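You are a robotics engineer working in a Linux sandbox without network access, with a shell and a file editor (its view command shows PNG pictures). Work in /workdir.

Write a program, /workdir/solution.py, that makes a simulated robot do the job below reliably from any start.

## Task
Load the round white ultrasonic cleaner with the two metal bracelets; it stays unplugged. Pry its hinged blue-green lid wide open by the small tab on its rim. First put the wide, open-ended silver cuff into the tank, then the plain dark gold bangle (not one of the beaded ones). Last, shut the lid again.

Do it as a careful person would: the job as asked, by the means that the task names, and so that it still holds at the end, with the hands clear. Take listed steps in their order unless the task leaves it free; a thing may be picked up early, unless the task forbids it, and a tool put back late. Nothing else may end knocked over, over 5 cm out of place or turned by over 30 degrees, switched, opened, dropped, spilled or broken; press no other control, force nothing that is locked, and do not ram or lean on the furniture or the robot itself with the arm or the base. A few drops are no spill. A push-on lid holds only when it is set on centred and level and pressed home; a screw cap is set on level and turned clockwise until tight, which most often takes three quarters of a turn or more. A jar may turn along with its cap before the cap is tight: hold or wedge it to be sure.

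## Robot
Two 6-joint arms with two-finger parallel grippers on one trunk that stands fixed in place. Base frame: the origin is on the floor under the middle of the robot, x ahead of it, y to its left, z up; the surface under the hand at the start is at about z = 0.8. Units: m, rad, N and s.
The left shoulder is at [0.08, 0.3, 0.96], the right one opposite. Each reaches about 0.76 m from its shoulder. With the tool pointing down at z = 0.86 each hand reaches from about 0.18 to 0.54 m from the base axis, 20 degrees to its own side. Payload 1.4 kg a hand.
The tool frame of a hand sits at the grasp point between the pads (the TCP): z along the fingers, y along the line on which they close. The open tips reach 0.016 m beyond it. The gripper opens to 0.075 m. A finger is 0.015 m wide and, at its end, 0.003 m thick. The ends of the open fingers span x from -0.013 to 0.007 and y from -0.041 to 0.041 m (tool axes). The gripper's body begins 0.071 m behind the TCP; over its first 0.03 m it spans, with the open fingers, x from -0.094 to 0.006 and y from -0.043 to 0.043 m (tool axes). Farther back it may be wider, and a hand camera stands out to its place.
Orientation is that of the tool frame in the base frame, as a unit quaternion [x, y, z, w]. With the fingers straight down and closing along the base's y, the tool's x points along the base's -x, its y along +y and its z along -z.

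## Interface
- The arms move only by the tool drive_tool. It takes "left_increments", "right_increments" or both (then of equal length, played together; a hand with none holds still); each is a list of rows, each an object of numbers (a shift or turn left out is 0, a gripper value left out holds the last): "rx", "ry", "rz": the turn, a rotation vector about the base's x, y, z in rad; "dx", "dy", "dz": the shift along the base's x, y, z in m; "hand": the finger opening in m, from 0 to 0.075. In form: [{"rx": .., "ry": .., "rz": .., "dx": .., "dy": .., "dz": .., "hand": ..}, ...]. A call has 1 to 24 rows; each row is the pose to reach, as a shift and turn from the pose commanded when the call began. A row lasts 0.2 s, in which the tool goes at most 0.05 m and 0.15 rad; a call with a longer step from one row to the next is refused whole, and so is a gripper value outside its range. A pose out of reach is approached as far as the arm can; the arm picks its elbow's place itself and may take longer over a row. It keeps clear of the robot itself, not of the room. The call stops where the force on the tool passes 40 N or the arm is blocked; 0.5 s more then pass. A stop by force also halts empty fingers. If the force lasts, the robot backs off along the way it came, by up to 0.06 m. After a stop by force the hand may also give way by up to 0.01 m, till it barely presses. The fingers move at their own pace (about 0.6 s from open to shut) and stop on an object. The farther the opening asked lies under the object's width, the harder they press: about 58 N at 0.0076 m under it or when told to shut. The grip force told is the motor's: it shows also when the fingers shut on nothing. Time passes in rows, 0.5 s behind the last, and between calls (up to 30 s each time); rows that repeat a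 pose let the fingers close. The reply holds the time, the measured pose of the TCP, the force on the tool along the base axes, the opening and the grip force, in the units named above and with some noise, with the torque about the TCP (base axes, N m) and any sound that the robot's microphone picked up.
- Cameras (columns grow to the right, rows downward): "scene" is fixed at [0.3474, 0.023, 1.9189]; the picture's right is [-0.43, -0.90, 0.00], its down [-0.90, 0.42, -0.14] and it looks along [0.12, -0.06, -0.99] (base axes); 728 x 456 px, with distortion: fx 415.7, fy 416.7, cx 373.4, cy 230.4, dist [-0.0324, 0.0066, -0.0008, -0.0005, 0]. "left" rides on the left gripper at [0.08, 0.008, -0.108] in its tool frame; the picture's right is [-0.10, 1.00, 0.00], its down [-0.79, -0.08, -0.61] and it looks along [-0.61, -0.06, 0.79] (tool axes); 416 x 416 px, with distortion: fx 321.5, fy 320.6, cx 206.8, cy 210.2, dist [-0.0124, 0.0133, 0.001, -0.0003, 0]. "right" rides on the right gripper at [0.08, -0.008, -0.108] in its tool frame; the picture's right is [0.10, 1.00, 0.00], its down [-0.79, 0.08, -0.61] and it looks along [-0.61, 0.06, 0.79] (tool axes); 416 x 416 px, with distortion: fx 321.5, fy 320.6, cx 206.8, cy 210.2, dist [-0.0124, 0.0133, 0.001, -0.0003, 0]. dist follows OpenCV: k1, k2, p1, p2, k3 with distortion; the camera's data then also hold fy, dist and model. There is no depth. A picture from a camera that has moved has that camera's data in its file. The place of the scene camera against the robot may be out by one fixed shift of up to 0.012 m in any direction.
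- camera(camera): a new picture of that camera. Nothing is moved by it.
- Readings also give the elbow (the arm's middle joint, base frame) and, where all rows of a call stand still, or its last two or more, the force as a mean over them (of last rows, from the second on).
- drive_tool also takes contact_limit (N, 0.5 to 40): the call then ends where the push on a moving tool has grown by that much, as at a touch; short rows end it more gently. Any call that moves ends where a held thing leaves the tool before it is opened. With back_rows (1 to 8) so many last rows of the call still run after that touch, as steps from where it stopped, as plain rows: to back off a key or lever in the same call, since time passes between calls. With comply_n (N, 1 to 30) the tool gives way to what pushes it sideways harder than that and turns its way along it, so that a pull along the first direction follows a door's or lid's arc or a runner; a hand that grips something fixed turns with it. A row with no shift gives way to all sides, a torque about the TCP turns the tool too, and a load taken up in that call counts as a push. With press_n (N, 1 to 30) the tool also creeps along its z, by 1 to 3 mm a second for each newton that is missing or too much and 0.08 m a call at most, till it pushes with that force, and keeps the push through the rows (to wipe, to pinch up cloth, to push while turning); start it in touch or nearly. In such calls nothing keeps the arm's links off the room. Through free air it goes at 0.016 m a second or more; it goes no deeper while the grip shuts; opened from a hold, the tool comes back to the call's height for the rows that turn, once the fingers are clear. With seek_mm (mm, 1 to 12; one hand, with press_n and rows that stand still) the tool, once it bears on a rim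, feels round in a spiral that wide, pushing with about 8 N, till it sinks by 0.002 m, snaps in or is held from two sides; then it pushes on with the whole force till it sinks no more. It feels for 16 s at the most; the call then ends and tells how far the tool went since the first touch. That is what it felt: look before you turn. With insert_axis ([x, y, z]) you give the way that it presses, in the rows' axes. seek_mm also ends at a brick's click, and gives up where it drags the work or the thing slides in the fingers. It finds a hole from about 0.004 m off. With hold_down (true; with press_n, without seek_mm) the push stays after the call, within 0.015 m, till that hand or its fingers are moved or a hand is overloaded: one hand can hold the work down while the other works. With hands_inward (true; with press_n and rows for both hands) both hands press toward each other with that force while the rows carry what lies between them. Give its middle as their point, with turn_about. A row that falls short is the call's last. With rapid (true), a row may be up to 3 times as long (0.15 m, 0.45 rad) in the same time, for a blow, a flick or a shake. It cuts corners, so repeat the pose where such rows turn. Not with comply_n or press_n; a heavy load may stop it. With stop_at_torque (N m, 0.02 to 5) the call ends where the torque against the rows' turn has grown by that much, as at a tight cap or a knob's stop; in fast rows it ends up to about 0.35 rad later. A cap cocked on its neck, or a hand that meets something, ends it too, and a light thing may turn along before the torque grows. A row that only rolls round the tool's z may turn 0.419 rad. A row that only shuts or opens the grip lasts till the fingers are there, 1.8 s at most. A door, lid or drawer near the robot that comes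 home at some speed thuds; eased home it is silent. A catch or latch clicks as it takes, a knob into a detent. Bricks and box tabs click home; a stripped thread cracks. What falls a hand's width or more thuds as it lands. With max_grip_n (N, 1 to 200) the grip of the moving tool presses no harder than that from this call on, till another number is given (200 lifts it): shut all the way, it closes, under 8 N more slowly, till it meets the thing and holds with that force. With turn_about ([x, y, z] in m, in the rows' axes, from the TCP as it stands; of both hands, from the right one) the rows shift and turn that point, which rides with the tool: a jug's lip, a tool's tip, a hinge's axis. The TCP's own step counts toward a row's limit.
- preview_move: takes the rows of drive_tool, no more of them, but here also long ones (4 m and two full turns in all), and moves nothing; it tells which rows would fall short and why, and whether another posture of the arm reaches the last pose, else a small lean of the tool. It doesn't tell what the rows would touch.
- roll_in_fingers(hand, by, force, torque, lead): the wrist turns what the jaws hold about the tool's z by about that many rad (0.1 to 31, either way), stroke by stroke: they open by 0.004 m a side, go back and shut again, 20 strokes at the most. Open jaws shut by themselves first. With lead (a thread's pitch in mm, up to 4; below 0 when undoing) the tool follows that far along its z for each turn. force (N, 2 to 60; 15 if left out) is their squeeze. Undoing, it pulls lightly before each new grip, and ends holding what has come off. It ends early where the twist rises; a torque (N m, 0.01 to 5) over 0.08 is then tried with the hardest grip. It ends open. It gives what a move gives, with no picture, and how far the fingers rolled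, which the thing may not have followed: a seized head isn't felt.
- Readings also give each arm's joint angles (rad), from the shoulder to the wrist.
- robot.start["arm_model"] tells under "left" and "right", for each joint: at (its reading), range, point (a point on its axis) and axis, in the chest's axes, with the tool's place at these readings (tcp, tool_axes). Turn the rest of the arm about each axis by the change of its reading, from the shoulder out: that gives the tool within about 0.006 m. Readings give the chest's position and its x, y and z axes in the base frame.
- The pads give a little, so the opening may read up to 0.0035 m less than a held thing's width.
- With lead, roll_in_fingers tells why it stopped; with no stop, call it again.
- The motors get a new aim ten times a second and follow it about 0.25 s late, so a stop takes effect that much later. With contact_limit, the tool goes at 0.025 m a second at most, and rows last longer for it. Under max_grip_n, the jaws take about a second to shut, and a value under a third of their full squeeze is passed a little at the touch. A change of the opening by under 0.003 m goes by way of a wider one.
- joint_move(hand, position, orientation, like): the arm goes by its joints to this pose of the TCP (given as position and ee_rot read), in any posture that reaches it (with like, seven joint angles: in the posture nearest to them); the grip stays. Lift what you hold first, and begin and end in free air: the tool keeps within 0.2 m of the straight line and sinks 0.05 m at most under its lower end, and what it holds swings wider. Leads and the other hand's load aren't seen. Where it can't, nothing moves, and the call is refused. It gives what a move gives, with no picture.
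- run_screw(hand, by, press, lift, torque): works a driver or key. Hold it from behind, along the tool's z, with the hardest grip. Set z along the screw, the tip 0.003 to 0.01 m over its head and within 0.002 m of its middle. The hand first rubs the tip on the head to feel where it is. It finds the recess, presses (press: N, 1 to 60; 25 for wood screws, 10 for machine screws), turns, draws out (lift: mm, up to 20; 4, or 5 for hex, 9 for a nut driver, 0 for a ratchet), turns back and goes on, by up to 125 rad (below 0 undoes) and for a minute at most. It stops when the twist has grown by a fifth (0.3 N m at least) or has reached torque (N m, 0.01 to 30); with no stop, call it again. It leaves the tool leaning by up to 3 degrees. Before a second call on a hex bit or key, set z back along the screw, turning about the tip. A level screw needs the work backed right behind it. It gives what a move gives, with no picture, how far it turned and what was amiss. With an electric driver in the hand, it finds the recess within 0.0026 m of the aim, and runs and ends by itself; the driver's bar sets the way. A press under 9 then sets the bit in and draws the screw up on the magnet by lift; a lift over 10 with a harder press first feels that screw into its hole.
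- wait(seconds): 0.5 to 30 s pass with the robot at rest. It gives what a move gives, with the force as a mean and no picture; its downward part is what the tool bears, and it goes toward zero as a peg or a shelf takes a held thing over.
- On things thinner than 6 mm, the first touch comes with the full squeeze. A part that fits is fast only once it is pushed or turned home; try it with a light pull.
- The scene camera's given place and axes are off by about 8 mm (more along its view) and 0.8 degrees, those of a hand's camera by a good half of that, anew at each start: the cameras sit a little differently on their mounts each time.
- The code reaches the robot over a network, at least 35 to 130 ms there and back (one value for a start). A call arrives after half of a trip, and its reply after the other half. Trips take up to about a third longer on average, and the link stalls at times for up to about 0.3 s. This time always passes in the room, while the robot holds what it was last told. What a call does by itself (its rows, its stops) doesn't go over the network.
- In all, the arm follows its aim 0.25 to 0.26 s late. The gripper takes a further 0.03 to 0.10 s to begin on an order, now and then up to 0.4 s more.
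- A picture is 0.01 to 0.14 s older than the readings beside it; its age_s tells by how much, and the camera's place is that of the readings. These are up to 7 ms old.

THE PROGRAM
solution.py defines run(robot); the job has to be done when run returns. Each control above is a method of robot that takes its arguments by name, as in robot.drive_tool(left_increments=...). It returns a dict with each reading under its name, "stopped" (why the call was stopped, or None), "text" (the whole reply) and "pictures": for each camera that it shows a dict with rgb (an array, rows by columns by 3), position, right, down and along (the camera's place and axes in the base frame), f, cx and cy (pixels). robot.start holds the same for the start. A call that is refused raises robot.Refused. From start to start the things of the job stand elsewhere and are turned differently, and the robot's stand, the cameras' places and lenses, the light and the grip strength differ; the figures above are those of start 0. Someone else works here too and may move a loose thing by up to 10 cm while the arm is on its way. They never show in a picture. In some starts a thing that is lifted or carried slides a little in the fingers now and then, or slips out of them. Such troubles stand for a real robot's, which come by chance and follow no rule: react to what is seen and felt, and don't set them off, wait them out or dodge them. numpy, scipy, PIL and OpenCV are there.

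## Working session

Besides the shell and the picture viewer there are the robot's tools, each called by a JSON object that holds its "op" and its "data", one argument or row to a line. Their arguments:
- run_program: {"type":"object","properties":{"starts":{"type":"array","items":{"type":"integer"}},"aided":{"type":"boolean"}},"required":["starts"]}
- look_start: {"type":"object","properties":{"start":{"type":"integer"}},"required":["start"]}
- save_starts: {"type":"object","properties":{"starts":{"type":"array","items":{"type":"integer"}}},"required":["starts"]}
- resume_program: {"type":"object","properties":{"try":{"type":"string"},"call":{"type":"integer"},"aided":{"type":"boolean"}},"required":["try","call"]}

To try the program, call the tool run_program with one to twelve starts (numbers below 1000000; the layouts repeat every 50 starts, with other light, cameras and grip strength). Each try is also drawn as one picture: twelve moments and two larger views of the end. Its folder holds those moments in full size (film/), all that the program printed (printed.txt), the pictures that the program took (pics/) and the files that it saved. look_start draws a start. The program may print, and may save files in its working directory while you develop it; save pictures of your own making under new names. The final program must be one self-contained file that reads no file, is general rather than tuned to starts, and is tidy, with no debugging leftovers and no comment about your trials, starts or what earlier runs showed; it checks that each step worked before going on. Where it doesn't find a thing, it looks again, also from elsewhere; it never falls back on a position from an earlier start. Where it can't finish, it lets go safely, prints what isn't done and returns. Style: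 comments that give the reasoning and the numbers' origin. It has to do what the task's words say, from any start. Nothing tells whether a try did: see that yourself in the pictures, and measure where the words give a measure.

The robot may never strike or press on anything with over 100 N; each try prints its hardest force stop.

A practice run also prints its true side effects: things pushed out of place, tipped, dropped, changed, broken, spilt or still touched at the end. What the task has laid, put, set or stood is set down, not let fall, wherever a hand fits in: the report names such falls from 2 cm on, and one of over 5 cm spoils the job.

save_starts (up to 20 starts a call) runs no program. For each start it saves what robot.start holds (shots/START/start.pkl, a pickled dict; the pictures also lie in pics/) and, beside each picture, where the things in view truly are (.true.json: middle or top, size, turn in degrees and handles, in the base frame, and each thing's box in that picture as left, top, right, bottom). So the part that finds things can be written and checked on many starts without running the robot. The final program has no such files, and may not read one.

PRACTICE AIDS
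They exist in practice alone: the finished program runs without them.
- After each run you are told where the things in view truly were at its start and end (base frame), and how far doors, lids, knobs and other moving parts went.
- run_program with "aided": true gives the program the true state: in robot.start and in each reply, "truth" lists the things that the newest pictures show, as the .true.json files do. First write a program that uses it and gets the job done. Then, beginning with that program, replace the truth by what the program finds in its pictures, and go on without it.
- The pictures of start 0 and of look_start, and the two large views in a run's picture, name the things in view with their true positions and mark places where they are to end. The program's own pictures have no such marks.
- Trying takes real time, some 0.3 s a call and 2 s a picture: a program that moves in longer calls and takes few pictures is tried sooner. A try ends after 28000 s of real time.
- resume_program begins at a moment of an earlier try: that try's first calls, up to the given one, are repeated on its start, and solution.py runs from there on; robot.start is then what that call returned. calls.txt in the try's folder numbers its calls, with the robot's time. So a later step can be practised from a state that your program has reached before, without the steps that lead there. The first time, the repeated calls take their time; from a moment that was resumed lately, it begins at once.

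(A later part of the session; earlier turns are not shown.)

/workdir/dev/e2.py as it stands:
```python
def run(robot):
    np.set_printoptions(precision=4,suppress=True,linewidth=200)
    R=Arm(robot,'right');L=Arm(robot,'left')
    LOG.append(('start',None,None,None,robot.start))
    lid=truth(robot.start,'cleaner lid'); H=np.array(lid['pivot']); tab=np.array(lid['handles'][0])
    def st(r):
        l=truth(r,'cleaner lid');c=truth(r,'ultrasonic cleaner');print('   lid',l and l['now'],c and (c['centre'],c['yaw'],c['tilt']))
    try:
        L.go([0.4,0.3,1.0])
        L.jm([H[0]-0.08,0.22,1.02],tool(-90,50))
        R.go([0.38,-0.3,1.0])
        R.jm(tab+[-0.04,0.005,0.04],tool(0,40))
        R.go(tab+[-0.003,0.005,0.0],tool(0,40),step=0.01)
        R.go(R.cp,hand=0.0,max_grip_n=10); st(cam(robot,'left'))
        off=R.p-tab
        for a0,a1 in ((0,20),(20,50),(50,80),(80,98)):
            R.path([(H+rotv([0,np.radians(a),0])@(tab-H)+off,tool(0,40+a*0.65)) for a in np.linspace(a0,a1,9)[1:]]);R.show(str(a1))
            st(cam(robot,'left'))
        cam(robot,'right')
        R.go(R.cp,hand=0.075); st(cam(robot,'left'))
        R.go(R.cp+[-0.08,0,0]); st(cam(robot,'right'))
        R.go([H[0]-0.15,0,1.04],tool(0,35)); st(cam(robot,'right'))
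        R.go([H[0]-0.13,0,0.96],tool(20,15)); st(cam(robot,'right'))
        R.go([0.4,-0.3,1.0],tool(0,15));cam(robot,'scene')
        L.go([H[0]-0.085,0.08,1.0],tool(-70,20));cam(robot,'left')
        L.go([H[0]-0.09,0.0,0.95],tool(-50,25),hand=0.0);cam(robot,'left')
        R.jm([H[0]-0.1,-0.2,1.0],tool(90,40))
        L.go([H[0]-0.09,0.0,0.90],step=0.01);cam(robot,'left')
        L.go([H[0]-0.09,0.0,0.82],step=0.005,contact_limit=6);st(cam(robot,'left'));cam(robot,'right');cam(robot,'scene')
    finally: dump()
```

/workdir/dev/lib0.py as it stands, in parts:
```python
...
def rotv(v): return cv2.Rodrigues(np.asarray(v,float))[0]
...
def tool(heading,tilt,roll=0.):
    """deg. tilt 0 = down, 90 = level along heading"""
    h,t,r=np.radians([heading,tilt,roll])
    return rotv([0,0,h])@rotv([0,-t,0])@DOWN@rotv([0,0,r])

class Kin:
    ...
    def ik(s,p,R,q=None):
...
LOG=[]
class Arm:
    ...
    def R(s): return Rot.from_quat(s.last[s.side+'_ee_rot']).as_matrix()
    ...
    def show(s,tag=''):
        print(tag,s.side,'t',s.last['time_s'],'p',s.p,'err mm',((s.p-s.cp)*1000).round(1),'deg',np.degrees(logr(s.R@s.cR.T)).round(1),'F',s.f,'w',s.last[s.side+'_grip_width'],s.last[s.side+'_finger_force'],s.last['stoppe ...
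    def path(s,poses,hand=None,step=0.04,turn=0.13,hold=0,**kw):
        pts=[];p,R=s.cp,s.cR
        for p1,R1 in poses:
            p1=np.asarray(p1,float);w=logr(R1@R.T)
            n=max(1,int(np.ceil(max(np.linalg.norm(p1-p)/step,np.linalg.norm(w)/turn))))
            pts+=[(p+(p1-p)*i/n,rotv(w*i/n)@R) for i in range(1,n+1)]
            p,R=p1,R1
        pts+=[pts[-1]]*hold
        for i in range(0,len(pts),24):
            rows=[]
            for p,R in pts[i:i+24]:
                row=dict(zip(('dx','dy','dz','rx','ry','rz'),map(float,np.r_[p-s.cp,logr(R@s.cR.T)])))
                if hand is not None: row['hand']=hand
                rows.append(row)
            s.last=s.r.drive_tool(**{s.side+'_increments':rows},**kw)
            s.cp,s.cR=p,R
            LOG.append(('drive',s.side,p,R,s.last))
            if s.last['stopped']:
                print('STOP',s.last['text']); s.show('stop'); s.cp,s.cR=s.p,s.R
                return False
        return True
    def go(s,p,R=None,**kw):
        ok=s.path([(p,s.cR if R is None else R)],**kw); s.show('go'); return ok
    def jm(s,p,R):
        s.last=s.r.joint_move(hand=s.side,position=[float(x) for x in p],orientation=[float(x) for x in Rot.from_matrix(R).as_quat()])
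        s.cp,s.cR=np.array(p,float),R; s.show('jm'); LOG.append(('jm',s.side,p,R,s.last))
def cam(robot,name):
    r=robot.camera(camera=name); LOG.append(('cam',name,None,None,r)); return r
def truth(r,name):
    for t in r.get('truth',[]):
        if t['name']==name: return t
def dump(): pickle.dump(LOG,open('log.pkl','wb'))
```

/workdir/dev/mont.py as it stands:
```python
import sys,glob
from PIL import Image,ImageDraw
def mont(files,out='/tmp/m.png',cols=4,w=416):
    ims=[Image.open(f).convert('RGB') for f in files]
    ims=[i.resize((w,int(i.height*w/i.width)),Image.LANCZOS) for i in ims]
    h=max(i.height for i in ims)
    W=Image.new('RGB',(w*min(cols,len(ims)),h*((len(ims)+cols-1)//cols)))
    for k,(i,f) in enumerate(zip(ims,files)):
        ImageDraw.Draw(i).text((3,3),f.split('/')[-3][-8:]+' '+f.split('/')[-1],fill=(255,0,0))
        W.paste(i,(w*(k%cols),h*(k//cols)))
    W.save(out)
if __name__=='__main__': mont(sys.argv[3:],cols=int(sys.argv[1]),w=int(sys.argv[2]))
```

```bash
cd /workdir/dev && cat > dry.py <<'E'
import sys,json,pickle,runpy,io,contextlib,os
from lib0 import *
class Fake:
    Refused=RuntimeError
    def __init__(s,n):
        s.start=pickle.load(open(f'/workdir/shots/{n}/start.pkl','rb'))
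        s.start['truth']=sum((json.load(open(f'/workdir/shots/{n}/pics/000_{c}.true.json'))['things'] for c in ('scene','left','right')),[])
        s.s=dict(s.start); s.k={h:Kin(s.start,h) for h in ('left','right')}
    def set(s,h,p,R):
        q,e=s.k[h].ik(p,R)
        if e>1e-3: print('UNREACH',h,p.round(3),R[:,2].round(2),round(e,4),q.round(2),file=sys.stderr)
        s.s[h+'_position']=list(p);s.s[h+'_ee_rot']=list(Rot.from_matrix(R).as_quat())
    def drive_tool(s,**kw):
        for h in ('left','right'):
            p=np.array(s.s[h+'_position']);R=Rot.from_quat(s.s[h+'_ee_rot']).as_matrix()
            for r in kw.get(h+'_increments',[]): s.set(h,p+[r['dx'],r['dy'],r['dz']],rotv([r['rx'],r['ry'],r['rz']])@R)
        return dict(s.s)
    def joint_move(s,hand,position,orientation):
        s.set(hand,np.array(position),Rot.from_quat(orientation).as_matrix());return dict(s.s)
    def camera(s,camera): return dict(s.s)
    def wait(s,seconds): return dict(s.s)
os.chdir('/tmp')
for n in sys.argv[1:]:
  with contextlib.redirect_stdout(io.StringIO()): runpy.run_path('/workdir/solution.py')['run'](Fake(n))
E
sed -i 's/L.jm(\[H\[0\]-0.08,0.22,1.02\],tool(-90,50))/L.jm([H[0]-0.1,0.22,1.02],tool(-85,55))/' e2.py; cat lib0.py e2.py > ../solution.py; python3 dry.py 1
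```

```text
UNREACH right [0.464 0.    0.96 ] [ 0.24  0.09 -0.97] 0.021 [0.64 1.01 0.38 1.48 1.64 0.28]
UNREACH left [0.509 0.08  1.   ] [ 0.12 -0.32 -0.94] 0.0134 [ 0.43  1.08  0.08  1.54  1.33 -0.76]
UNREACH left [0.507 0.053 0.983] [ 0.17 -0.33 -0.93] 0.0121 [ 0.48  1.    0.33  1.49  1.36 -0.59]
UNREACH right [ 0.494 -0.2    1.   ] [ 0.    0.64 -0.77] 0.0013 [ 0.06  0.69  0.86  1.54  0.87 -1.49]
```

```bash
cd /workdir/dev && sed -i 's/tool(20,15)/tool(20,24)/; s/tool(-70,20)/tool(-60,29)/; s/tool(90,40)/tool(80,42)/;s/tool(-50,25)/tool(-40,28)/' e2.py; cat lib0.py e2.py > ../solution.py; python3 dry.py 1
```

```text
(no output)
```

{"op": "run_program", "data": {
  "starts": [1],
  "aided": true
}}

```text
start 1: the program ran to its end; ended at 36 s after 37 calls; force stops 0; side effects: none; picture: runs/006_start1/film.png
truly, at the start (base frame, m): cleaner lid middle [0.509, 0.0, 0.916], turned to -0.0 degrees (shut 0.0, open 100.0); silver cuff middle [0.473, -0.258, 0.812], turned -49.0 degrees; gold bangle middle [0.463, 0.187, 0.806], turned -13.0 degrees; plain brass bar middle [0.595, 0.38, 0.803], turned -90.0 degrees; flower brooch middle [0.622, 0.195, 0.81], turned -90.0 degrees; repair tray middle [0.65, 0.2, 0.807], turned -90.0 degrees; cleaner start key middle [0.409, 0.0, 0.854], slid to -0.0 (shut 0.0, open 0.002); flower glass bead middle [0.694, -0.296, 0.808], turned 18.0 degrees; foil glass bead middle [0.697, -0.282, 0.809], turned -98.0 degrees; ultrasonic cleaner middle [0.493, 0.0, 0.855], turned -90.0 degrees; flat oval glass bead middle [0.705, -0.325, 0.807], turned -38.0 degrees; heart bead middle [0.706, -0.269, 0.806], turned -82.0 degrees; bronze coin bead middle [0.714, -0.285, 0.806], turned -115.0 degrees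; small heart bead middle [0.717, -0.299, 0.809], turned -20.0 degrees; faceted crystal bead middle [0.721, -0.329, 0.809], turned -100.0 degrees; packet of two rings middle [0.736, -0.411, 0.817], turned -138.0 degrees
truly, at the end (base frame, m): cleaner lid middle [0.63, 0.014, 0.999], turned to 97.8 degrees (shut 0.0, open 100.0); silver cuff middle [0.473, -0.258, 0.812], turned -49.0 degrees; cleaner tank top [0.534, 0.008, 0.855], turned -86.0 degrees; gold bangle middle [0.463, 0.187, 0.806], turned -13.0 degrees; ultrasonic cleaner middle [0.517, 0.007, 0.855], turned -86.0 degrees; cleaner start key middle [0.433, 0.002, 0.854], slid to -0.0 (shut 0.0, open 0.002); ultrasonic cleaner cord middle [0.693, 0.029, 0.818]; flower brooch middle [0.622, 0.195, 0.81], turned -90.0 degrees; repair tray middle [0.65, 0.2, 0.807], turned -90.0 degrees; foil glass bead middle [0.697, -0.282, 0.809], turned -98.0 degrees; flower glass bead middle [0.694, -0.296, 0.808], turned 18.0 degrees; heart bead middle [0.706, -0.269, 0.806], turned -82.0 degrees; long packet of beads middle [0.753, -0.139, 0.803], turned -87.0 degrees; bronze coin bead middle [0.714, -0.285, 0.806], turned -115.0 degrees; flat oval glass bead middle [0.705, -0.325, 0.807], turned -38.0 degrees; small heart bead middle [0.717, -0.299, 0.809], turned -20.0 degrees
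truly, parts that move: cleaner lid turns from 0 (shut) to 100 (open) degrees: -0 at the start, -0 to 97.8 on the way, 97.8 at the end; cleaner start key slides from 0 (shut) to 2 (open) mm: -0 at the start, -0 to -0 on the way, -0 at the end
  1.0452] err mm [-2.4 -1.5  5.2] deg [-0.1 -1.1  0.3] F [-6.3 -6.1 -5.1] w 0.075 0.1 None None
   lid 97.8 ([0.517, 0.007, 0.855], -86.0, 0)
go right t 26.6 p [ 0.4599 -0.0014  0.9663] err mm [-4.1 -1.4  6.3] deg [ 0.1 -0.4 -0.1] F [-2.  -0.4 -0.4] w 0.075 0.0 None None
   lid 97.8 ([0.517, 0.007, 0.855], -86.0, 0)
go right t 28.9 p [ 0.4032 -0.3004  0.9972] err mm [ 3.2 -0.4 -2.8] deg [-0.3  0.1 -0.4] F [ 2.6 -0.3 -0.2] w 0.075 0.2 None None
go left t 30.6 p [0.5112 0.0809 1.0045] err mm [2.2 0.9 4.5] deg [ 0.  -0.5 -0.4] F [-4.8  1.5 -3.6] w 0.075 0.1 None None
go left t 31.9 p [ 0.4996 -0.0001  0.9524] err mm [-4.4 -0.1  2.4] deg [ 0.3  0.5 -0.5] F [-8.7  5.6 -2.8] w 0.0 36.9 None None
jm right t 33.2 p [ 0.4938 -0.2034  1.0025] err mm [-0.2 -3.4  2.5] deg [-0.4 -0.3 -0.4] F [-9.2  0.  -4.2] w 0.075 0.0 None None
go left t 34.8 p [0.5017 0.0001 0.895 ] err mm [-2.3  0.1 -5. ] deg [ 0.8  1.  -0.3] F [ 6.2 -3.7  0.5] w 0.0 37.3 None None
STOP time_s: 35.9
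left_position: [0.5009, -0.0, 0.8889]
left_ee_rot: [0.336, 0.914, -0.079, 0.215]
left_force: [0.3, 0.1, -1.0]
left_moment: [-0.02, 0.03, 0.07]
left_grip_width: 0.0
left_finger_force: 37.0
left_joint angles: [0.59, 0.826, 0.0, 1.047, 0.808, 1.52, -0.103]
left_elbow: [0.2381, 0.1812, 1.139]
right_position: [0.4939, -0.2039, 1.0029]
right_ee_rot: [-0.598, 0.718, 0.225, 0.276]
right_force: [0.8, -0.1, -0.1]
right_moment: [0.02, 0.02, -0.03]
right_grip_width: 0.075
right_finger_force: 0.0
right_joint angles: [0.047, 0.536, 0.0, 1.108, 1.29, 0.867, -1.265]
right_elbow: [0.2148, -0.2931, 1.1869]
left joints allow a turn about the tool's z of: [1.92, -2.094]
chest position: [-0.0, -0.0001, 0.9601]
chest axes: [[1.0, 0.0, 0.0], [0.0, 1.0, 0.0], [0.0, 0.0, 1.0]]
stopped in row 2 (left hand): the force on the tool changed by as much as was asked; the commanded pose now lies on the row's line, as far along as the tool got
stop left t 35.9 p [ 0.5009 -0.      0.8889] err mm [-3.1 -0.  68.9] deg [ 1.   1.2 -0.4] F [ 0.3  0.1 -1. ] w 0.0 37.0 stopped in row 2 (left hand): the force on the tool changed by as much as was asked; the commanded pose now lies on the row's line, as far along as the tool got None
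go left t 35.9 p [ 0.5009 -0.      0.8889] err mm [0. 0. 0.] deg [0. 0. 0.] F [ 0.3  0.1 -1. ] w 0.0 37.0 stopped in row 2 (left hand): the force on the tool changed by as much as was asked; the commanded pose now lies on the row's line, as far along as the tool got None
   lid 97.8 ([0.517, 0.007, 0.855], -86.0, 0)
```

```bash
cd /workdir; head -22 runs/006_start1/printed.txt | cut -c1-170; python3 dev/mont.py 4 416 $(ls runs/006_start1/pics/*.png | grep -v -e /000); python3 -c "
import pickle
L=pickle.load(open('runs/006_start1/log.pkl','rb'))
print([t for t in L[-1][4]['truth'] if 'tank' in t['name']])"
```

```text
go left t 1.2 p [0.3989 0.2999 0.9998] err mm [-1.1 -0.1 -0.2] deg [-0.1  0.2  0.1] F [-3.7  0.  -3.3] w 0.075 0.0 None None
jm left t 2.5 p [0.4918 0.2195 1.0215] err mm [-2.2 -0.5  1.5] deg [ 0.6 -0.  -0.1] F [-10.7  -4.6  -4.3] w 0.075 0.0 None None
go right t 3.7 p [ 0.3775 -0.301   0.9943] err mm [-2.5 -1.  -5.7] deg [-0.1  0.9  0. ] F [-3.1 -1.2 -2.9] w 0.075 0.1 None None
jm right t 5.1 p [0.3768 0.0069 0.9511] err mm [-1.2  1.9 -3.9] deg [-0.3  0.5  0.5] F [ 0.6  1.1 -0.2] w 0.075 0.0 None None
go right t 6.9 p [0.4118 0.0024 0.9172] err mm [-3.2 -2.6  2.2] deg [-0.4  0.  -0. ] F [-3.  -3.  -0.8] w 0.075 0.1 None None
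go right t 10.8 p [0.4144 0.0072 0.9181] err mm [-0.6  2.2  3.1] deg [ 0.6 -0.3  0.3] F [-0.5 -1.4  0.1] w 0.04 11.8 None None
   lid 0.0 ([0.493, 0.0, 0.855], -90.0, 0)
20 right t 13.1 p [0.4205 0.0062 0.9649] err mm [ -4.5  -1.  -13.4] deg [-0.6  2.6  0.5] F [ 2.8  1.9 -1.1] w 0.04 11.8 None None
   lid 16.2 ([0.493, 0.0, 0.855], -90.0, 0)
50 right t 15.3 p [0.4662 0.007  1.0319] err mm [-11.1  -0.2 -21. ] deg [-2.4  4.3  1.7] F [-2.2 -0.1  0.2] w 0.0403 13.2 None None
   lid 43.4 ([0.498, 0.001, 0.858], -87.0, 3)
STOP time_s: 17.7
left_position: [0.4928, 0.2198, 1.0214]
left_ee_rot: [0.602, 0.655, -0.308, 0.338]
left_force: [-1.0, -0.7, 0.0]
left_moment: [-0.01, 0.0, 0.0]
left_grip_width: 0.075
left_finger_force: 0.2
left_joint angles: [-0.068, 0.63, 0.0, 0.962, 1.522, 0.621, -1.541]
left_elbow: [0.2351, 0.312, 1.1732]
right_position: [0.5475, 0.0078, 1.0861]
right_ee_rot: [-0.002, 0.71, -0.001, 0.704]
[{'name': 'cleaner tank', 'top': [0.534, 0.008, 0.855], 'size': [0.088, 0.088], 'yaw': -86.0}]
```

View /tmp/m.png

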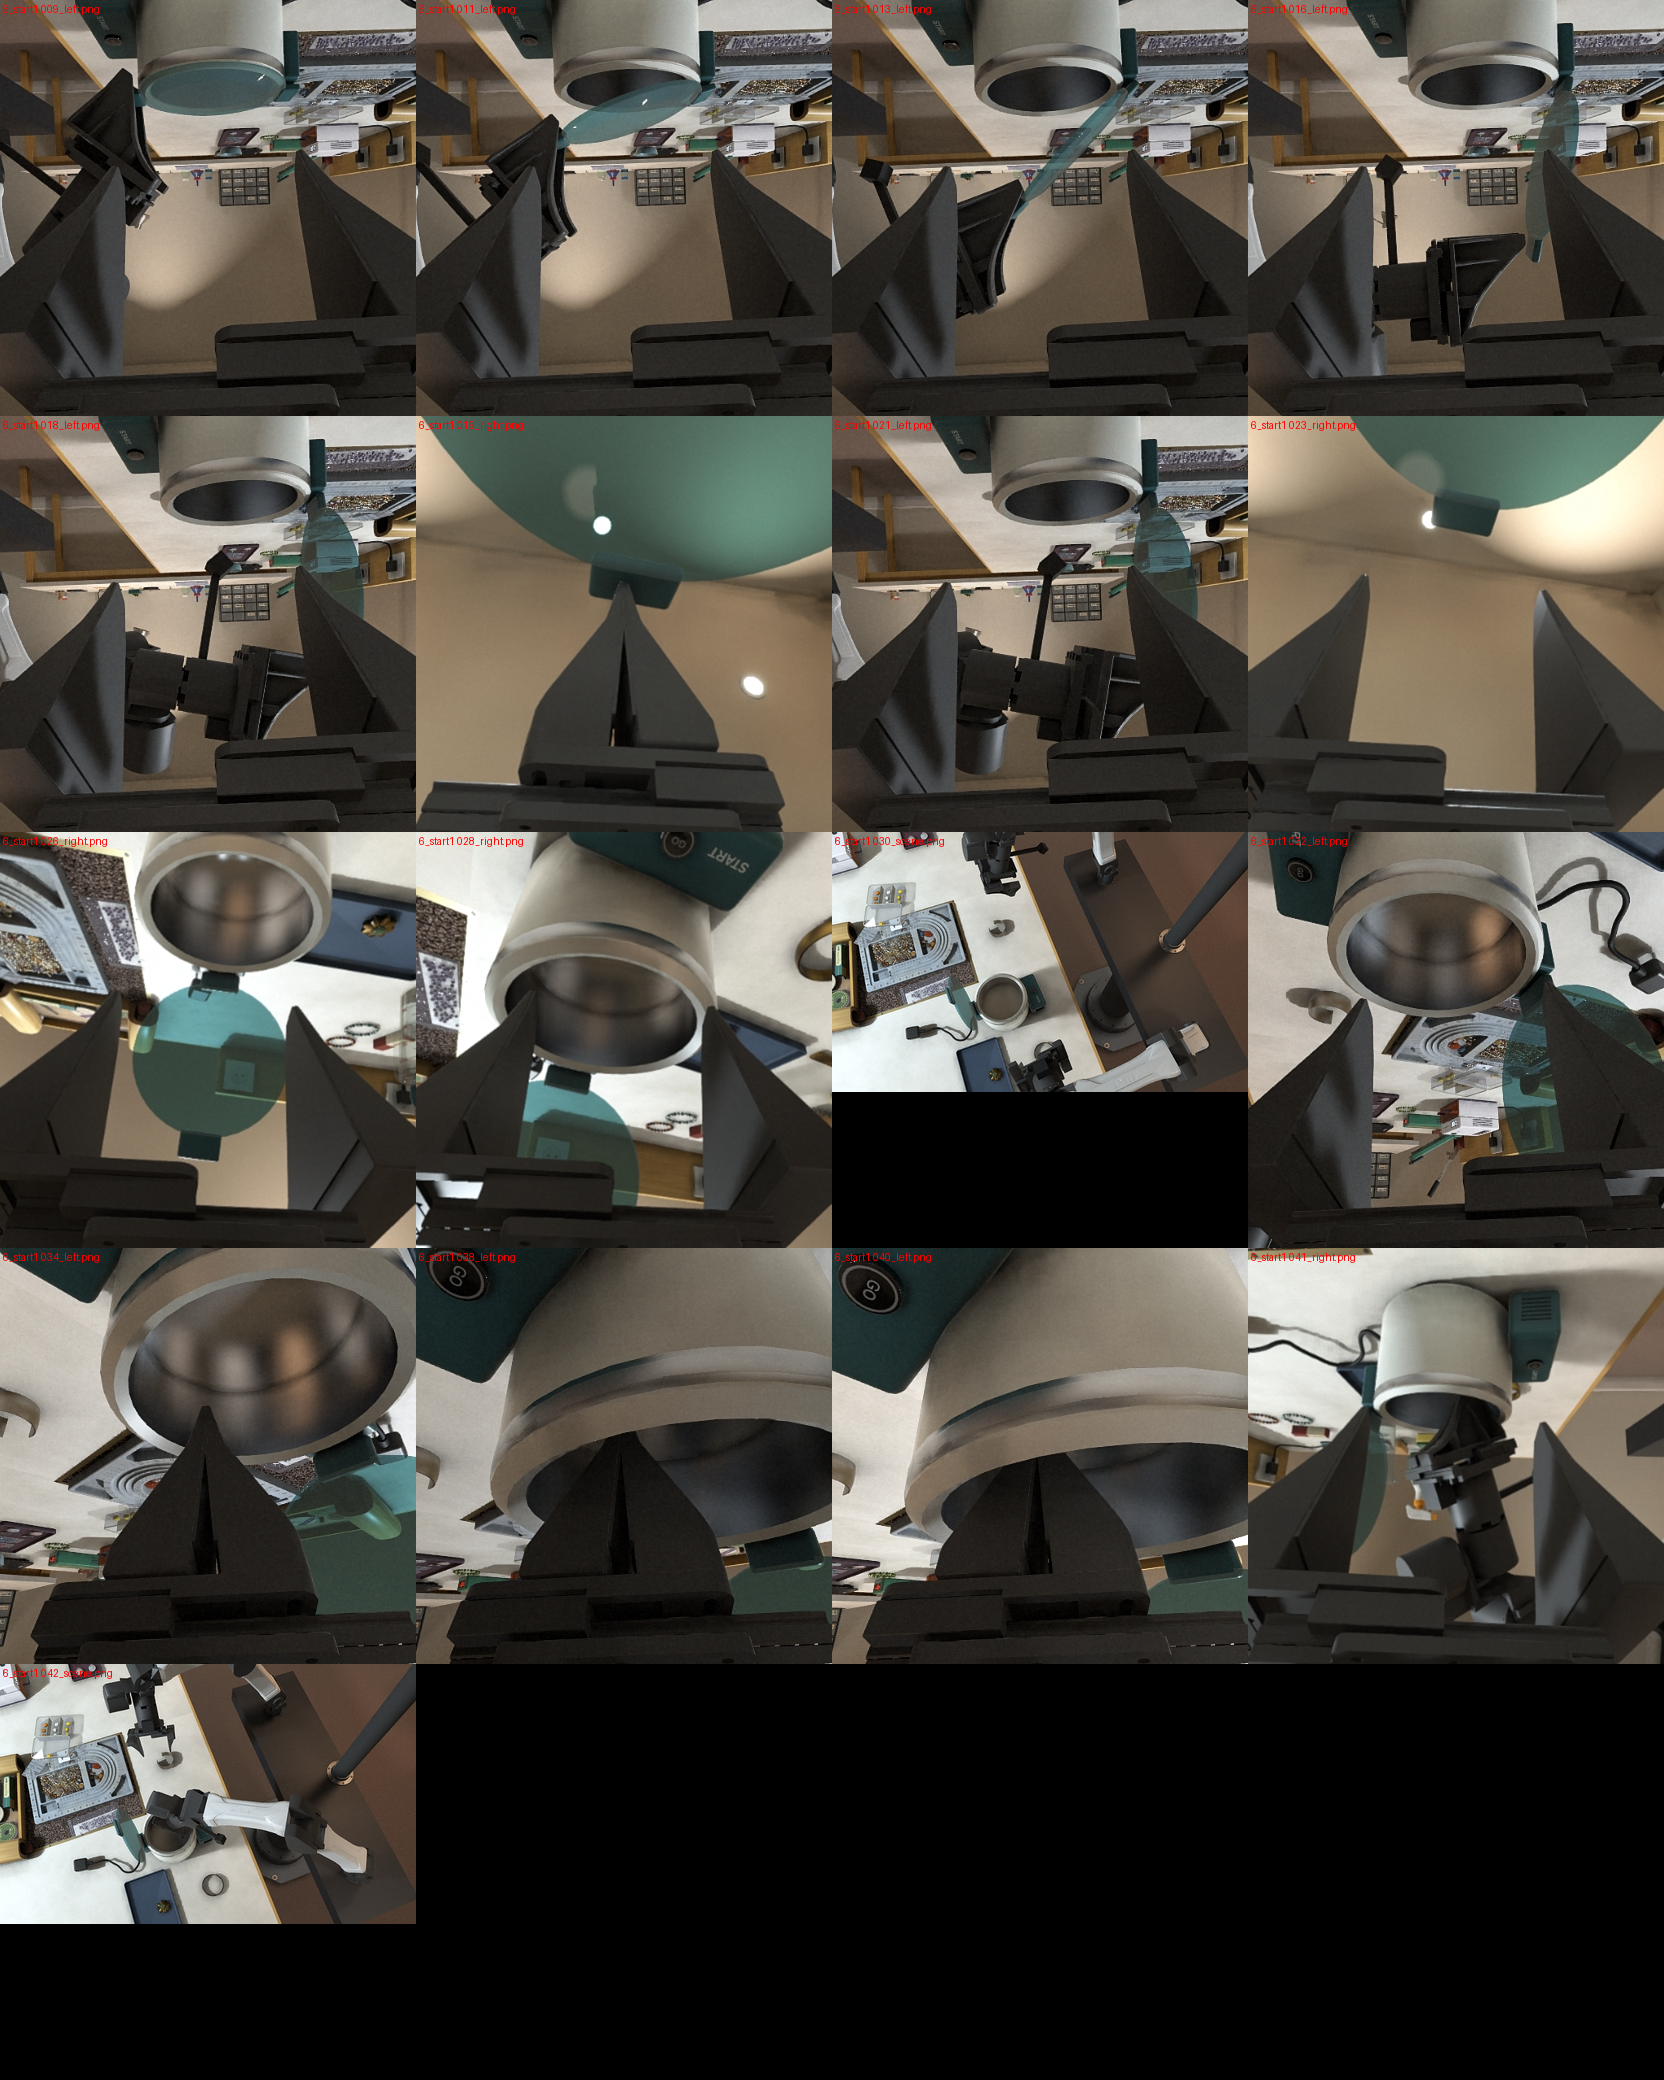

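```bash
cd /workdir; grep -v -e ^left -e ^right -e ^chest -e ^STOP runs/006_start1/printed.txt | sed -n 11,26p | cut -c1-260; cat runs/006_start1/calls.txt | head -20 | cut -c1-150
```

```text
   lid 43.4 ([0.498, 0.001, 0.858], -87.0, 3)
stopped in row 8 (right hand): the held thing left the tool; the commanded pose is now the measured one
stop right t 17.7 p [0.5475 0.0078 1.0861] err mm [-12.3   0.6  -5.3] deg [-0.2  2.5  0.1] F [2.  0.1 1.4] w 0.022 0.1 stopped in row 8 (right hand): the held thing left the tool; the commanded pose is now the measured one None
80 right t 17.7 p [0.5475 0.0078 1.0861] err mm [0. 0. 0.] deg [0. 0. 0.] F [2.  0.1 1.4] w 0.022 0.1 stopped in row 8 (right hand): the held thing left the tool; the commanded pose is now the measured one None
   lid 77.5 ([0.517, 0.007, 0.855], -86.0, 0)
98 right t 20.0 p [0.6095 0.0065 1.0957] err mm [-5.4 -0.7  3.3] deg [ 0.3  0.1 -0.2] F [-5.6 -5.5 -0.6] w 0.0 37.9 None None
   lid 97.0 ([0.517, 0.007, 0.855], -86.0, 0)
go right t 21.4 p [0.6097 0.0066 1.0968] err mm [-5.2 -0.6  4.4] deg [ 0.4 -0.1 -0.3] F [-3.9 -2.6  0.5] w 0.075 0.0 None None
   lid 97.8 ([0.517, 0.007, 0.855], -86.0, 0)
go right t 22.5 p [0.5378 0.0068 1.0879] err mm [ 2.9 -0.4 -4.5] deg [-0.4  0.4  0.3] F [ 5.9  5.7 -1.1] w 0.075 0.2 None None
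   lid 97.8 ([0.517, 0.007, 0.855], -86.0, 0)
go right t 25.2 p [ 0.4416 -0.0015  1.0452] err mm [-2.4 -1.5  5.2] deg [-0.1 -1.1  0.3] F [-6.3 -6.1 -5.1] w 0.075 0.1 None None
   lid 97.8 ([0.517, 0.007, 0.855], -86.0, 0)
go right t 26.6 p [ 0.4599 -0.0014  0.9663] err mm [-4.1 -1.4  6.3] deg [ 0.1 -0.4 -0.1] F [-2.  -0.4 -0.4] w 0.075 0.0 None None
   lid 97.8 ([0.517, 0.007, 0.855], -86.0, 0)
go right t 28.9 p [ 0.4032 -0.3004  0.9972] err mm [ 3.2 -0.4 -2.8] deg [-0.3  0.1 -0.4] F [ 2.6 -0.3 -0.2] w 0.075 0.2 None None
1 1.2 s drive_tool
2 2.5 s joint_move
3 3.7 s drive_tool
4 5.1 s joint_move
5 6.9 s drive_tool
6 10.8 s drive_tool
7 10.8 s camera
8 13.1 s drive_tool
9 13.1 s camera
10 15.3 s drive_tool
11 15.4 s camera
12 17.7 s drive_tool
13 17.8 s camera
14 20.0 s drive_tool
15 20.1 s camera
16 20.2 s camera
17 21.4 s drive_tool
18 21.5 s camera
19 22.5 s drive_tool
20 22.6 s camera
```

```bash
cd /workdir; python3 -c "
from PIL import Image
W=Image.new('RGB',(1500,560))
W.paste(Image.open('runs/006_start1/pics/016_left.png').crop((180,200,320,340)).resize((560,560),Image.LANCZOS).point(lambda v:255*(v/255)**.6),(0,0))
W.paste(Image.open('runs/004_start1/pics/014_left.png').crop((120,0,400,166)).resize((940,560),Image.LANCZOS),(560,0))
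W.save('/tmp/m.png')"
cat > dev/pnp.py <<'E'
import sys,pickle,json
sys.path.insert(0,'/workdir/dev')
from lib0 import *
np.set_printoptions(precision=1,suppress=True,linewidth=200)
def proj(p,X,R=None,c=None):
    R=np.array([p['right'],p['down'],p['along']]) if R is None else R
    c=np.array(p['position']) if c is None else c
    Y=(np.asarray(X)-c)@R.T;x=Y[...,0]/Y[...,2];y=Y[...,1]/Y[...,2];r=x*x+y*y
    k1,k2,p1,p2,k3=p['dist'];d=1+k1*r+k2*r*r
    return np.stack([p['f']*(x*d+2*p1*x*y+p2*(r+2*x*x))+p['cx'],p['fy']*(y*d+p1*(r+2*y*y)+2*p2*x*y)+p['cy']],-1)
if __name__=='__main__':
  for e in pickle.load(open(sys.argv[1]+'/log.pkl','rb')):
    if e[0]!='cam' : continue
    r=e[4];p=r['pictures'][e[1]]
    print(e[1],r['time_s'],[(t['name'][-8:],t['box'],proj(p,t['centre']).round().astype(int).tolist()) for t in r['truth'] if 'box' in t][:4])
  print(r['truth'][:3], list(p))
E
python3 dev/pnp.py runs/006_start1 | tail -8 | cut -c1-700
```

```text
Traceback (most recent call last):
  File "/workdir/dev/pnp.py", line 15, in <module>
    print(e[1],r['time_s'],[(t['name'][-8:],t['box'],proj(p,t['centre']).round().astype(int).tolist()) for t in r['truth'] if 'box' in t][:4])
               ~^^^^^^^^^^
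KeyError: 'time_s'
```

View /tmp/m.png

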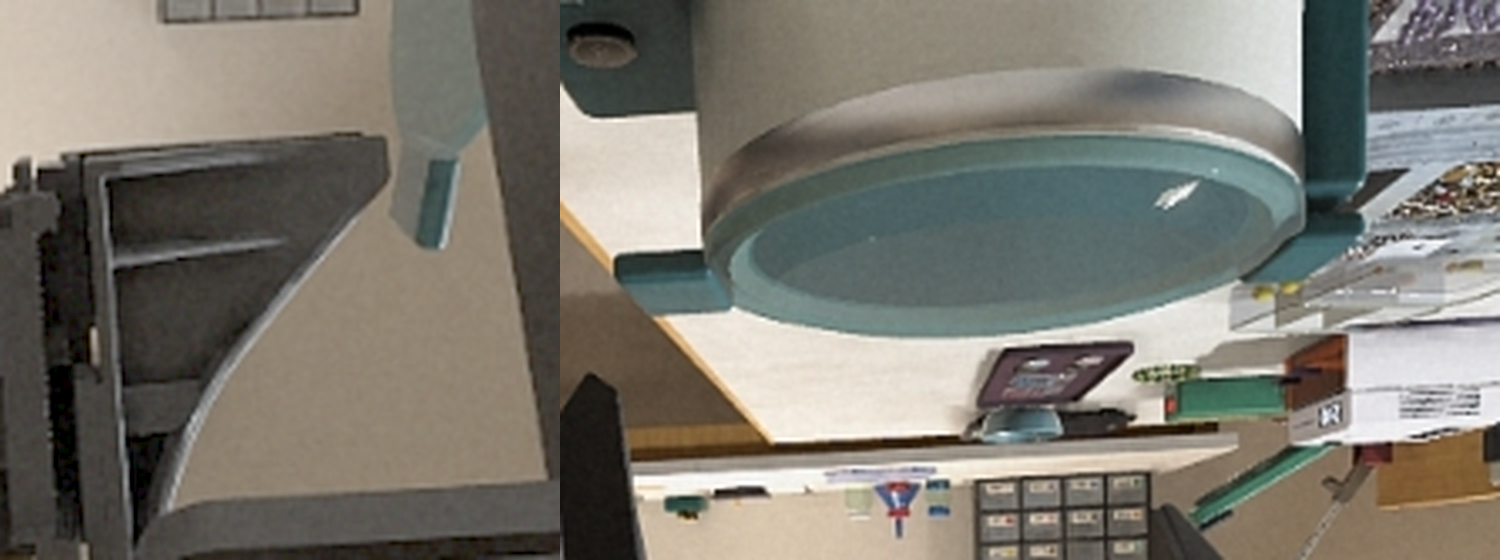

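```bash
cd /workdir/dev && sed -i "s/print('STOP',s.last\['text'\]); s.show('stop'); /s.show('stop'); /; s/s.last\['stopped'\],s.last.get('sound'))/s.last['stopped'],[l for l in s.last['text'].split('\\\\n') if not l.startswith(('left','right','chest','time','stopped','truth'))])/" lib0.py && cat > e3.py <<'E'

def run(robot):
    np.set_printoptions(precision=4,suppress=True,linewidth=200)
    R=Arm(robot,'right');L=Arm(robot,'left')
    LOG.append(('start',None,None,None,robot.start))
    lid=truth(robot.start,'cleaner lid'); H=np.array(lid['pivot']); tab=np.array(lid['handles'][0])
    def st(r):
        l=truth(r,'cleaner lid');c=truth(r,'ultrasonic cleaner');print('   lid',l and l['now'],c and (c['centre'],c['yaw'],c['tilt']))
    def at(a,r,n): return H+rotv([0,np.radians(a),0])@[-r,0,n]
    def tip(p,Rm): return (p-Rm@[0,0,0.016],Rm)
    try:
        L.go([0.4,0.3,1.0])
        L.jm([H[0]-0.14,0.22,1.02],tool(-80,58))
        R.go([0.38,-0.3,1.0],hand=0.0)
        def pry(a,r=0.172,n=-0.008): return tip(at(a,r,n),tool(22,75+a*0.2,-90))
        R.jm(*pry(0,0.23,0.03))
        R.go(*pry(0,0.2,-0.015));cam(robot,'right')
        R.go(*pry(0,0.17,-0.015),step=0.01);st(cam(robot,'left'));cam(robot,'right')
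        for a0,a1 in ((0,12),(12,30),(30,50),(50,70),(70,92)):
            R.path([pry(a) for a in np.linspace(a0,a1,6)]);R.show(str(a1))
            st(cam(robot,'left'))
            R.go(*pry(a1-12),step=0.01);st(robot.wait(seconds=3))
        R.go(*pry(92,0.2,-0.05))
        def drag(a,r,n,t): return tip(at(a,r,n),tool(25,t,0))
        R.go(*drag(90,0.21,-0.03,82));cam(robot,'right')
        R.go(*drag(90,0.21,0.025,82),step=0.02);st(cam(robot,'left'))
        R.go(*drag(90,0.18,0.025,78),step=0.01);st(cam(robot,'left'))
        for a0,a1 in ((90,70),(70,45),(45,20),(20,0)):
            R.path([drag(a,np.interp(a,[0,50,90],[0.172,0.168,0.18]),np.interp(a,[0,50,90],[0.008,0.015,0.025]),np.interp(a,[0,50,90],[35,52,78])) for a in np.linspace(a0,a1,9)[1:]]);R.show(str(a1))
            st(cam(robot,'left'))
        R.go(R.cp+[0,0,-0.01],step=0.003);st(R.last)
        R.go(R.cp+[-0.03,0,0.05]);st(R.last)
    finally: dump()
E
cat lib0.py e3.py > ../solution.py; python3 dry.py 6
```

```text
UNREACH left [0.554 0.22  1.02 ] [ 0.15 -0.84 -0.53] 0.0144 [-0.08  0.93  0.46  1.54  0.57 -1.38]
```

```bash
cd /workdir/dev && sed -i 's/L.jm(\[H\[0\]-0.14,0.22,1.02\],tool(-80,58))/L.jm([H[0]-0.15,0.22,1.02],tool(-78,62))/' e3.py; cat lib0.py e3.py > ../solution.py; python3 dry.py 6
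```

```text
(no output)
```

{"op": "run_program", "data": {
  "starts": [6],
  "aided": true
}}

```text
start 6: the program ran to its end; ended at 58 s after 46 calls; force stops 0; side effects: none; picture: runs/007_start6/film.png
truly, at the start (base frame, m): cleaner lid middle [0.609, 0.0, 0.916], turned to -0.0 degrees (shut 0.0, open 100.0); silver cuff middle [0.495, -0.266, 0.812], turned 14.0 degrees; gold bangle middle [0.633, 0.187, 0.806], turned -175.0 degrees; cleaner start key middle [0.509, 0.0, 0.854], slid to -0.0 (shut 0.0, open 0.002); flower brooch middle [0.722, 0.195, 0.81], turned -90.0 degrees; ultrasonic cleaner middle [0.593, 0.0, 0.855], turned -90.0 degrees; repair tray middle [0.75, 0.2, 0.807], turned -90.0 degrees; flower glass bead middle [0.794, -0.296, 0.808], turned 18.0 degrees; foil glass bead middle [0.797, -0.282, 0.809], turned -98.0 degrees; flat oval glass bead middle [0.805, -0.325, 0.807], turned -38.0 degrees; heart bead middle [0.806, -0.269, 0.806], turned -82.0 degrees; bronze coin bead middle [0.814, -0.285, 0.806], turned -115.0 degrees; small heart bead middle [0.817, -0.299, 0.809], turned -20.0 degrees; faceted crystal bead middle [0.821, -0.329, 0.809], turned -100.0 degrees
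truly, at the end (base frame, m): cleaner lid middle [0.609, 0.0, 0.916], turned to -0.0 degrees (shut 0.0, open 100.0); silver cuff middle [0.495, -0.266, 0.812], turned 14.0 degrees; gold bangle middle [0.633, 0.187, 0.806], turned -175.0 degrees; cleaner start key middle [0.509, 0.0, 0.854], slid to -0.0 (shut 0.0, open 0.002); ultrasonic cleaner middle [0.593, 0.0, 0.855], turned -90.0 degrees; flower brooch middle [0.722, 0.195, 0.81], turned -90.0 degrees; repair tray middle [0.75, 0.2, 0.807], turned -90.0 degrees; plain brass bar middle [0.695, 0.38, 0.803], turned -90.0 degrees; ultrasonic cleaner cord middle [0.771, 0.017, 0.818]; water jug middle [0.87, 0.38, 0.872], turned 0.0 degrees; sponge middle [0.74, 0.52, 0.816]; long packet of beads middle [0.853, -0.139, 0.803], turned -87.0 degrees; ultrasonic cleaner plug middle [0.899, 0.0, 0.821], turned -90.0 degrees
truly, parts that move: cleaner lid turns from 0 (shut) to 100 (open) degrees: -0 at the start, -0 to -0 on the way, -0 at the end; cleaner start key slides from 0 (shut) to 2 (open) mm: -0 at the start, -0 to -0 on the way, -0 at the end
0.0 ([0.593, 0.0, 0.855], -90.0, 0)
go right t 23.9 p [ 0.5411 -0.0066  1.0101] err mm [ 2.3 -0.7 -6.6] deg [-0.8  0.5  0.3] F [3.1 1.8 1.1] w 0.0 40.7 None []
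   lid -0.0 ([0.593, 0.0, 0.855], -90.0, 0)
70 right t 29.2 p [ 0.61   -0.0058  1.0775] err mm [-2.8  0.2  3.3] deg [ 0.4 -0.3 -0. ] F [-5.6 -4.   0.4] w 0.0 40.2 None []
   lid -0.0 ([0.593, 0.0, 0.855], -90.0, 0)
go right t 30.6 p [ 0.5849 -0.006   1.0516] err mm [ 3.6 -0.  -6. ] deg [-0.6  0.5  0. ] F [ 4.7  2.5 -0.3] w 0.0 40.1 None []
   lid -0.0 ([0.593, 0.0, 0.855], -90.0, 0)
92 right t 35.9 p [ 0.6743 -0.0053  1.0917] err mm [-2.9  0.7  5.5] deg [ 0.4 -0.3 -0.1] F [-7.  -3.6 -0.3] w 0.0 39.5 None []
   lid -0.0 ([0.593, 0.0, 0.855], -90.0, 0)
go right t 37.3 p [ 0.6446 -0.0057  1.0774] err mm [ 3.2  0.3 -5.3] deg [-0.3  0.4 -0. ] F [ 5.8  3.5 -1.1] w 0.0 40.1 None []
   lid -0.0 ([0.593, 0.0, 0.855], -90.0, 0)
go right t 41.6 p [ 0.6387 -0.0072  1.1056] err mm [  2.5  -1.2 -10.1] deg [-0.4  0.8  0.1] F [ 2.4  0.2 -2. ] w 0.0 40.3 None []
go right t 44.7 p [ 0.6477 -0.0057  1.1307] err mm [-1.9  1.   3.5] deg [ 0.1 -0.5  0.1] F [3.2 2.5 1.7] w 0.0 39.7 None []
go right t 45.9 p [ 0.7021 -0.0055  1.1249] err mm [-2.5  1.2 -2.3] deg [-0.1  0.4 -0. ] F [-2.5 -0.6  0.8] w 0.0 39.8 None []
   lid -0.0 ([0.593, 0.0, 0.855], -90.0, 0)
go right t 47.2 p [ 0.7044 -0.0047  1.0732] err mm [ -0.4   1.9 -25.1] deg [-1.2  2.5 -0.1] F [3.6 1.1 0.3] w 0.0 40.1 None []
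   lid -0.0 ([0.593, 0.0, 0.855], -90.0, 0)
70 right t 49.4 p [ 0.643  -0.0059  1.0834] err mm [ 2.9  0.2 -8.7] deg [-0.2 -0.   0.2] F [6.3 3.  0.6] w 0.0 40.3 None []
   lid -0.0 ([0.593, 0.0, 0.855], -90.0, 0)
45 right t 51.7 p [ 0.5763 -0.0079  1.0483] err mm [ 2.4 -2.7 -6.1] deg [-0.6  0.6  0.1] F [7.3 3.8 2.8] w 0.0 39.6 None []
   lid -0.0 ([0.593, 0.0, 0.855], -90.0, 0)
20 right t 53.9 p [ 0.5305 -0.0052  0.9946] err mm [ 2.6 -0.7 -0.8] deg [-0.2 -0.   0.1] F [6.1 3.1 2.8] w 0.0 39.9 None []
   lid -0.0 ([0.593, 0.0, 0.855], -90.0, 0)
0 right t 56.0 p [ 0.5152 -0.0063  0.9419] err mm [ 1.5 -2.4  5.8] deg [ 0.  -0.6 -0.1] F [-8.6 -5.5 -1.4] w 0.0 39.8 None []
   lid -0.0 ([0.593, 0.0, 0.855], -90.0, 0)
go right t 57.4 p [ 0.5144 -0.006   0.9318] err mm [ 0.7 -2.1  5.7] deg [-0.2 -0.5 -0. ] F [1.  0.5 2.7] w 0.0 40.1 None []
   lid -0.0 ([0.593, 0.0, 0.855], -90.0, 0)
go right t 58.4 p [ 0.4843 -0.0069  0.9659] err mm [  0.6  -3.  -10.2] deg [-0.5  0.9  0.2] F [-1.1 -0.9 -3.8] w 0.0 40.5 None []
   lid -0.0 ([0.593, 0.0, 0.855], -90.0, 0)
```

```bash
cd /workdir; head -12 runs/007_start6/printed.txt | cut -c1-140; python3 dev/mont.py 4 380 $(ls runs/007_start6/pics/*.png | grep -v -e /000 | head -4)
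```

```text
go left t 1.2 p [0.4006 0.3026 1.0019] err mm [0.6 2.6 1.9] deg [ 0.1 -0.2 -0.1] F [-4.9 -0.2 -2.1] w 0.075 0.1 None []
jm left t 2.4 p [0.5421 0.2187 1.0232] err mm [-1.9 -1.3  3.2] deg [ 0.4  0.  -0.1] F [-11.4  -4.   -2.6] w 0.075 0.0 None []
go right t 3.5 p [ 0.3798 -0.3012  0.9955] err mm [-0.2 -1.2 -4.5] deg [0.  0.9 0.1] F [-5.8 -0.5 -4.2] w 0.0 39.9 None []
jm right t 5.1 p [ 0.4509 -0.0043  0.955 ] err mm [1.2 1.5 5.9] deg [ 1.1 -0.   0.3] F [0.4 1.2 1.9] w 0.0 40.0 None []
go right t 6.0 p [ 0.4779 -0.0057  0.9058] err mm [-1.8  0.1  1.7] deg [ 0.1  0.6 -0.1] F [-4.2 -4.2  2.9] w 0.0 40.2 None []
go right t 7.4 p [ 0.5069 -0.0049  0.9081] err mm [-2.8  0.9  4. ] deg [ 0.7 -0.2 -0.2] F [-5.  -3.7  2.4] w 0.0 39.7 None []
   lid -0.0 ([0.593, 0.0, 0.855], -90.0, 0)
12 right t 9.2 p [ 0.5072 -0.0049  0.9388] err mm [-2.4  0.9 -7.6] deg [-0.   0.7 -0.1] F [-2.9 -2.3 -1.3] w 0.0 39.9 None []
   lid -0.0 ([0.593, 0.0, 0.855], -90.0, 0)
go right t 10.6 p [ 0.5071 -0.0047  0.9155] err mm [-0.6  1.1  4.4] deg [-0.2 -0.3  0.1] F [-1.1 -0.3  1.1] w 0.0 40.0 None []
   lid -0.0 ([0.593, 0.0, 0.855], -90.0, 0)
30 right t 15.9 p [ 0.5247 -0.0064  0.9871] err mm [-1.7 -0.5 -9.5] deg [-0.4  0.9 -0.3] F [-2.9 -1.4 -3.6] w 0.0 39.8 None []
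```

View /tmp/m.png

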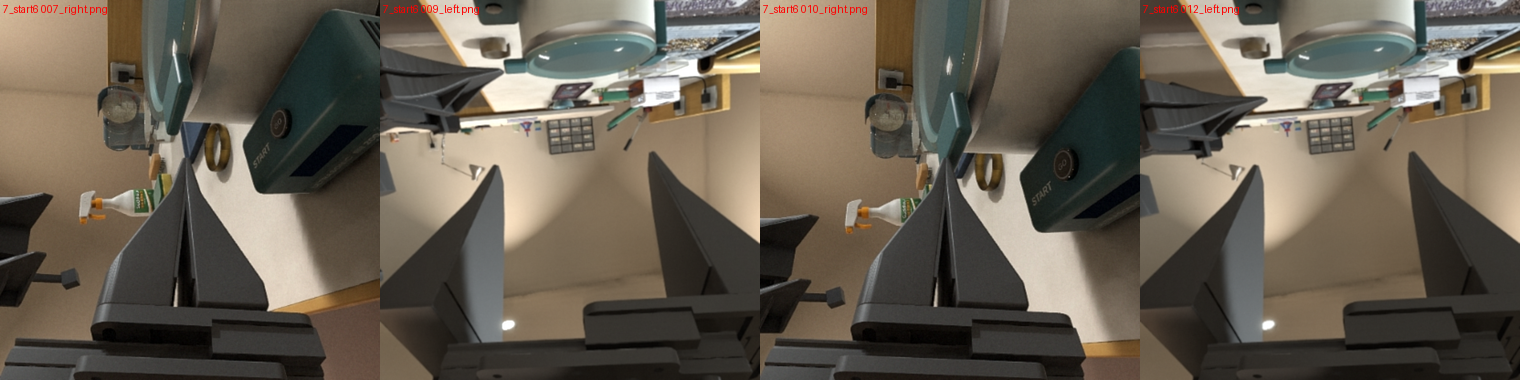

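```bash
cd /workdir; python3 -c "
from PIL import Image
import json
W=Image.new('RGB',(1500,900))
for k,n in enumerate(['silver cuff','gold bangle']):
  for s in range(30):
    T={t['name']:t for t in json.load(open(f'shots/{s}/pics/000_scene.true.json'))['things']}
    if n not in T: print(s,n);continue
    b=T[n]['box'];cx=(b[0]+b[2])//2;cy=(b[1]+b[3])//2
    W.paste(Image.open(f'shots/{s}/pics/000_scene.png').crop((cx-37,cy-37,cx+38,cy+38)).resize((150,150),Image.LANCZOS),(150*(s%10),150*(s//10+3*k)))
W.save('/tmp/m.png')
import pickle
for s in range(0,30,3):
  st=pickle.load(open(f'shots/{s}/start.pkl','rb'))
  from scipy.spatial.transform import Rotation as R
  import numpy as np
  p=st['pictures']['right'];M=R.from_quat(st['right_ee_rot']).as_matrix()
  print(p['f'],p['cx'],p['cy'],p['dist'],(M.T@(p['position']-st['right_position'])).round(4),(M.T@p['along']).round(3),p['rgb'].shape,st['chest position'])
"; pip list 2>/dev/null | head -40
```

```text
321.5 206.8 210.2 [-0.0124  0.0133  0.001  -0.0003  0.    ] [ 0.0791 -0.0071 -0.1081] [-0.608  0.059  0.792] (416, 416, 3) [0.0002, -0.0001, 0.9599]
321.5 206.8 210.2 [-0.0124  0.0133  0.001  -0.0003  0.    ] [ 0.0788 -0.0083 -0.1084] [-0.609  0.059  0.791] (416, 416, 3) [0.0, 0.0, 0.96]
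321.5 206.8 210.2 [-0.0124  0.0133  0.001  -0.0003  0.    ] [ 0.0808 -0.0083 -0.1079] [-0.609  0.06   0.791] (416, 416, 3) [0.0, 0.0, 0.9601]
321.5 206.8 210.2 [-0.0124  0.0133  0.001  -0.0003  0.    ] [ 0.0791 -0.0086 -0.108 ] [-0.611  0.06   0.79 ] (416, 416, 3) [-0.0001, -0.0002, 0.9601]
321.5 206.8 210.2 [-0.0124  0.0133  0.001  -0.0003  0.    ] [ 0.0799 -0.0065 -0.1082] [-0.609  0.06   0.791] (416, 416, 3) [-0.0001, -0.0, 0.9599]
321.5 206.8 210.2 [-0.0124  0.0133  0.001  -0.0003  0.    ] [ 0.0807 -0.0091 -0.1082] [-0.609  0.061  0.791] (416, 416, 3) [0.0001, 0.0001, 0.96]
321.5 206.8 210.2 [-0.0124  0.0133  0.001  -0.0003  0.    ] [ 0.0802 -0.0069 -0.1081] [-0.61   0.059  0.791] (416, 416, 3) [-0.0001, 0.0001, 0.9599]
321.5 206.8 210.2 [-0.0124  0.0133  0.001  -0.0003  0.    ] [ 0.0787 -0.0079 -0.1081] [-0.608  0.06   0.791] (416, 416, 3) [-0.0, 0.0001, 0.96]
321.5 206.8 210.2 [-0.0124  0.0133  0.001  -0.0003  0.    ] [ 0.0807 -0.007  -0.1081] [-0.608  0.06   0.792] (416, 416, 3) [-0.0001, 0.0001, 0.9599]
321.5 206.8 210.2 [-0.0124  0.0133  0.001  -0.0003  0.    ] [ 0.0798 -0.0063 -0.1079] [-0.611  0.059  0.79 ] (416, 416, 3) [0.0, 0.0002, 0.96]
```

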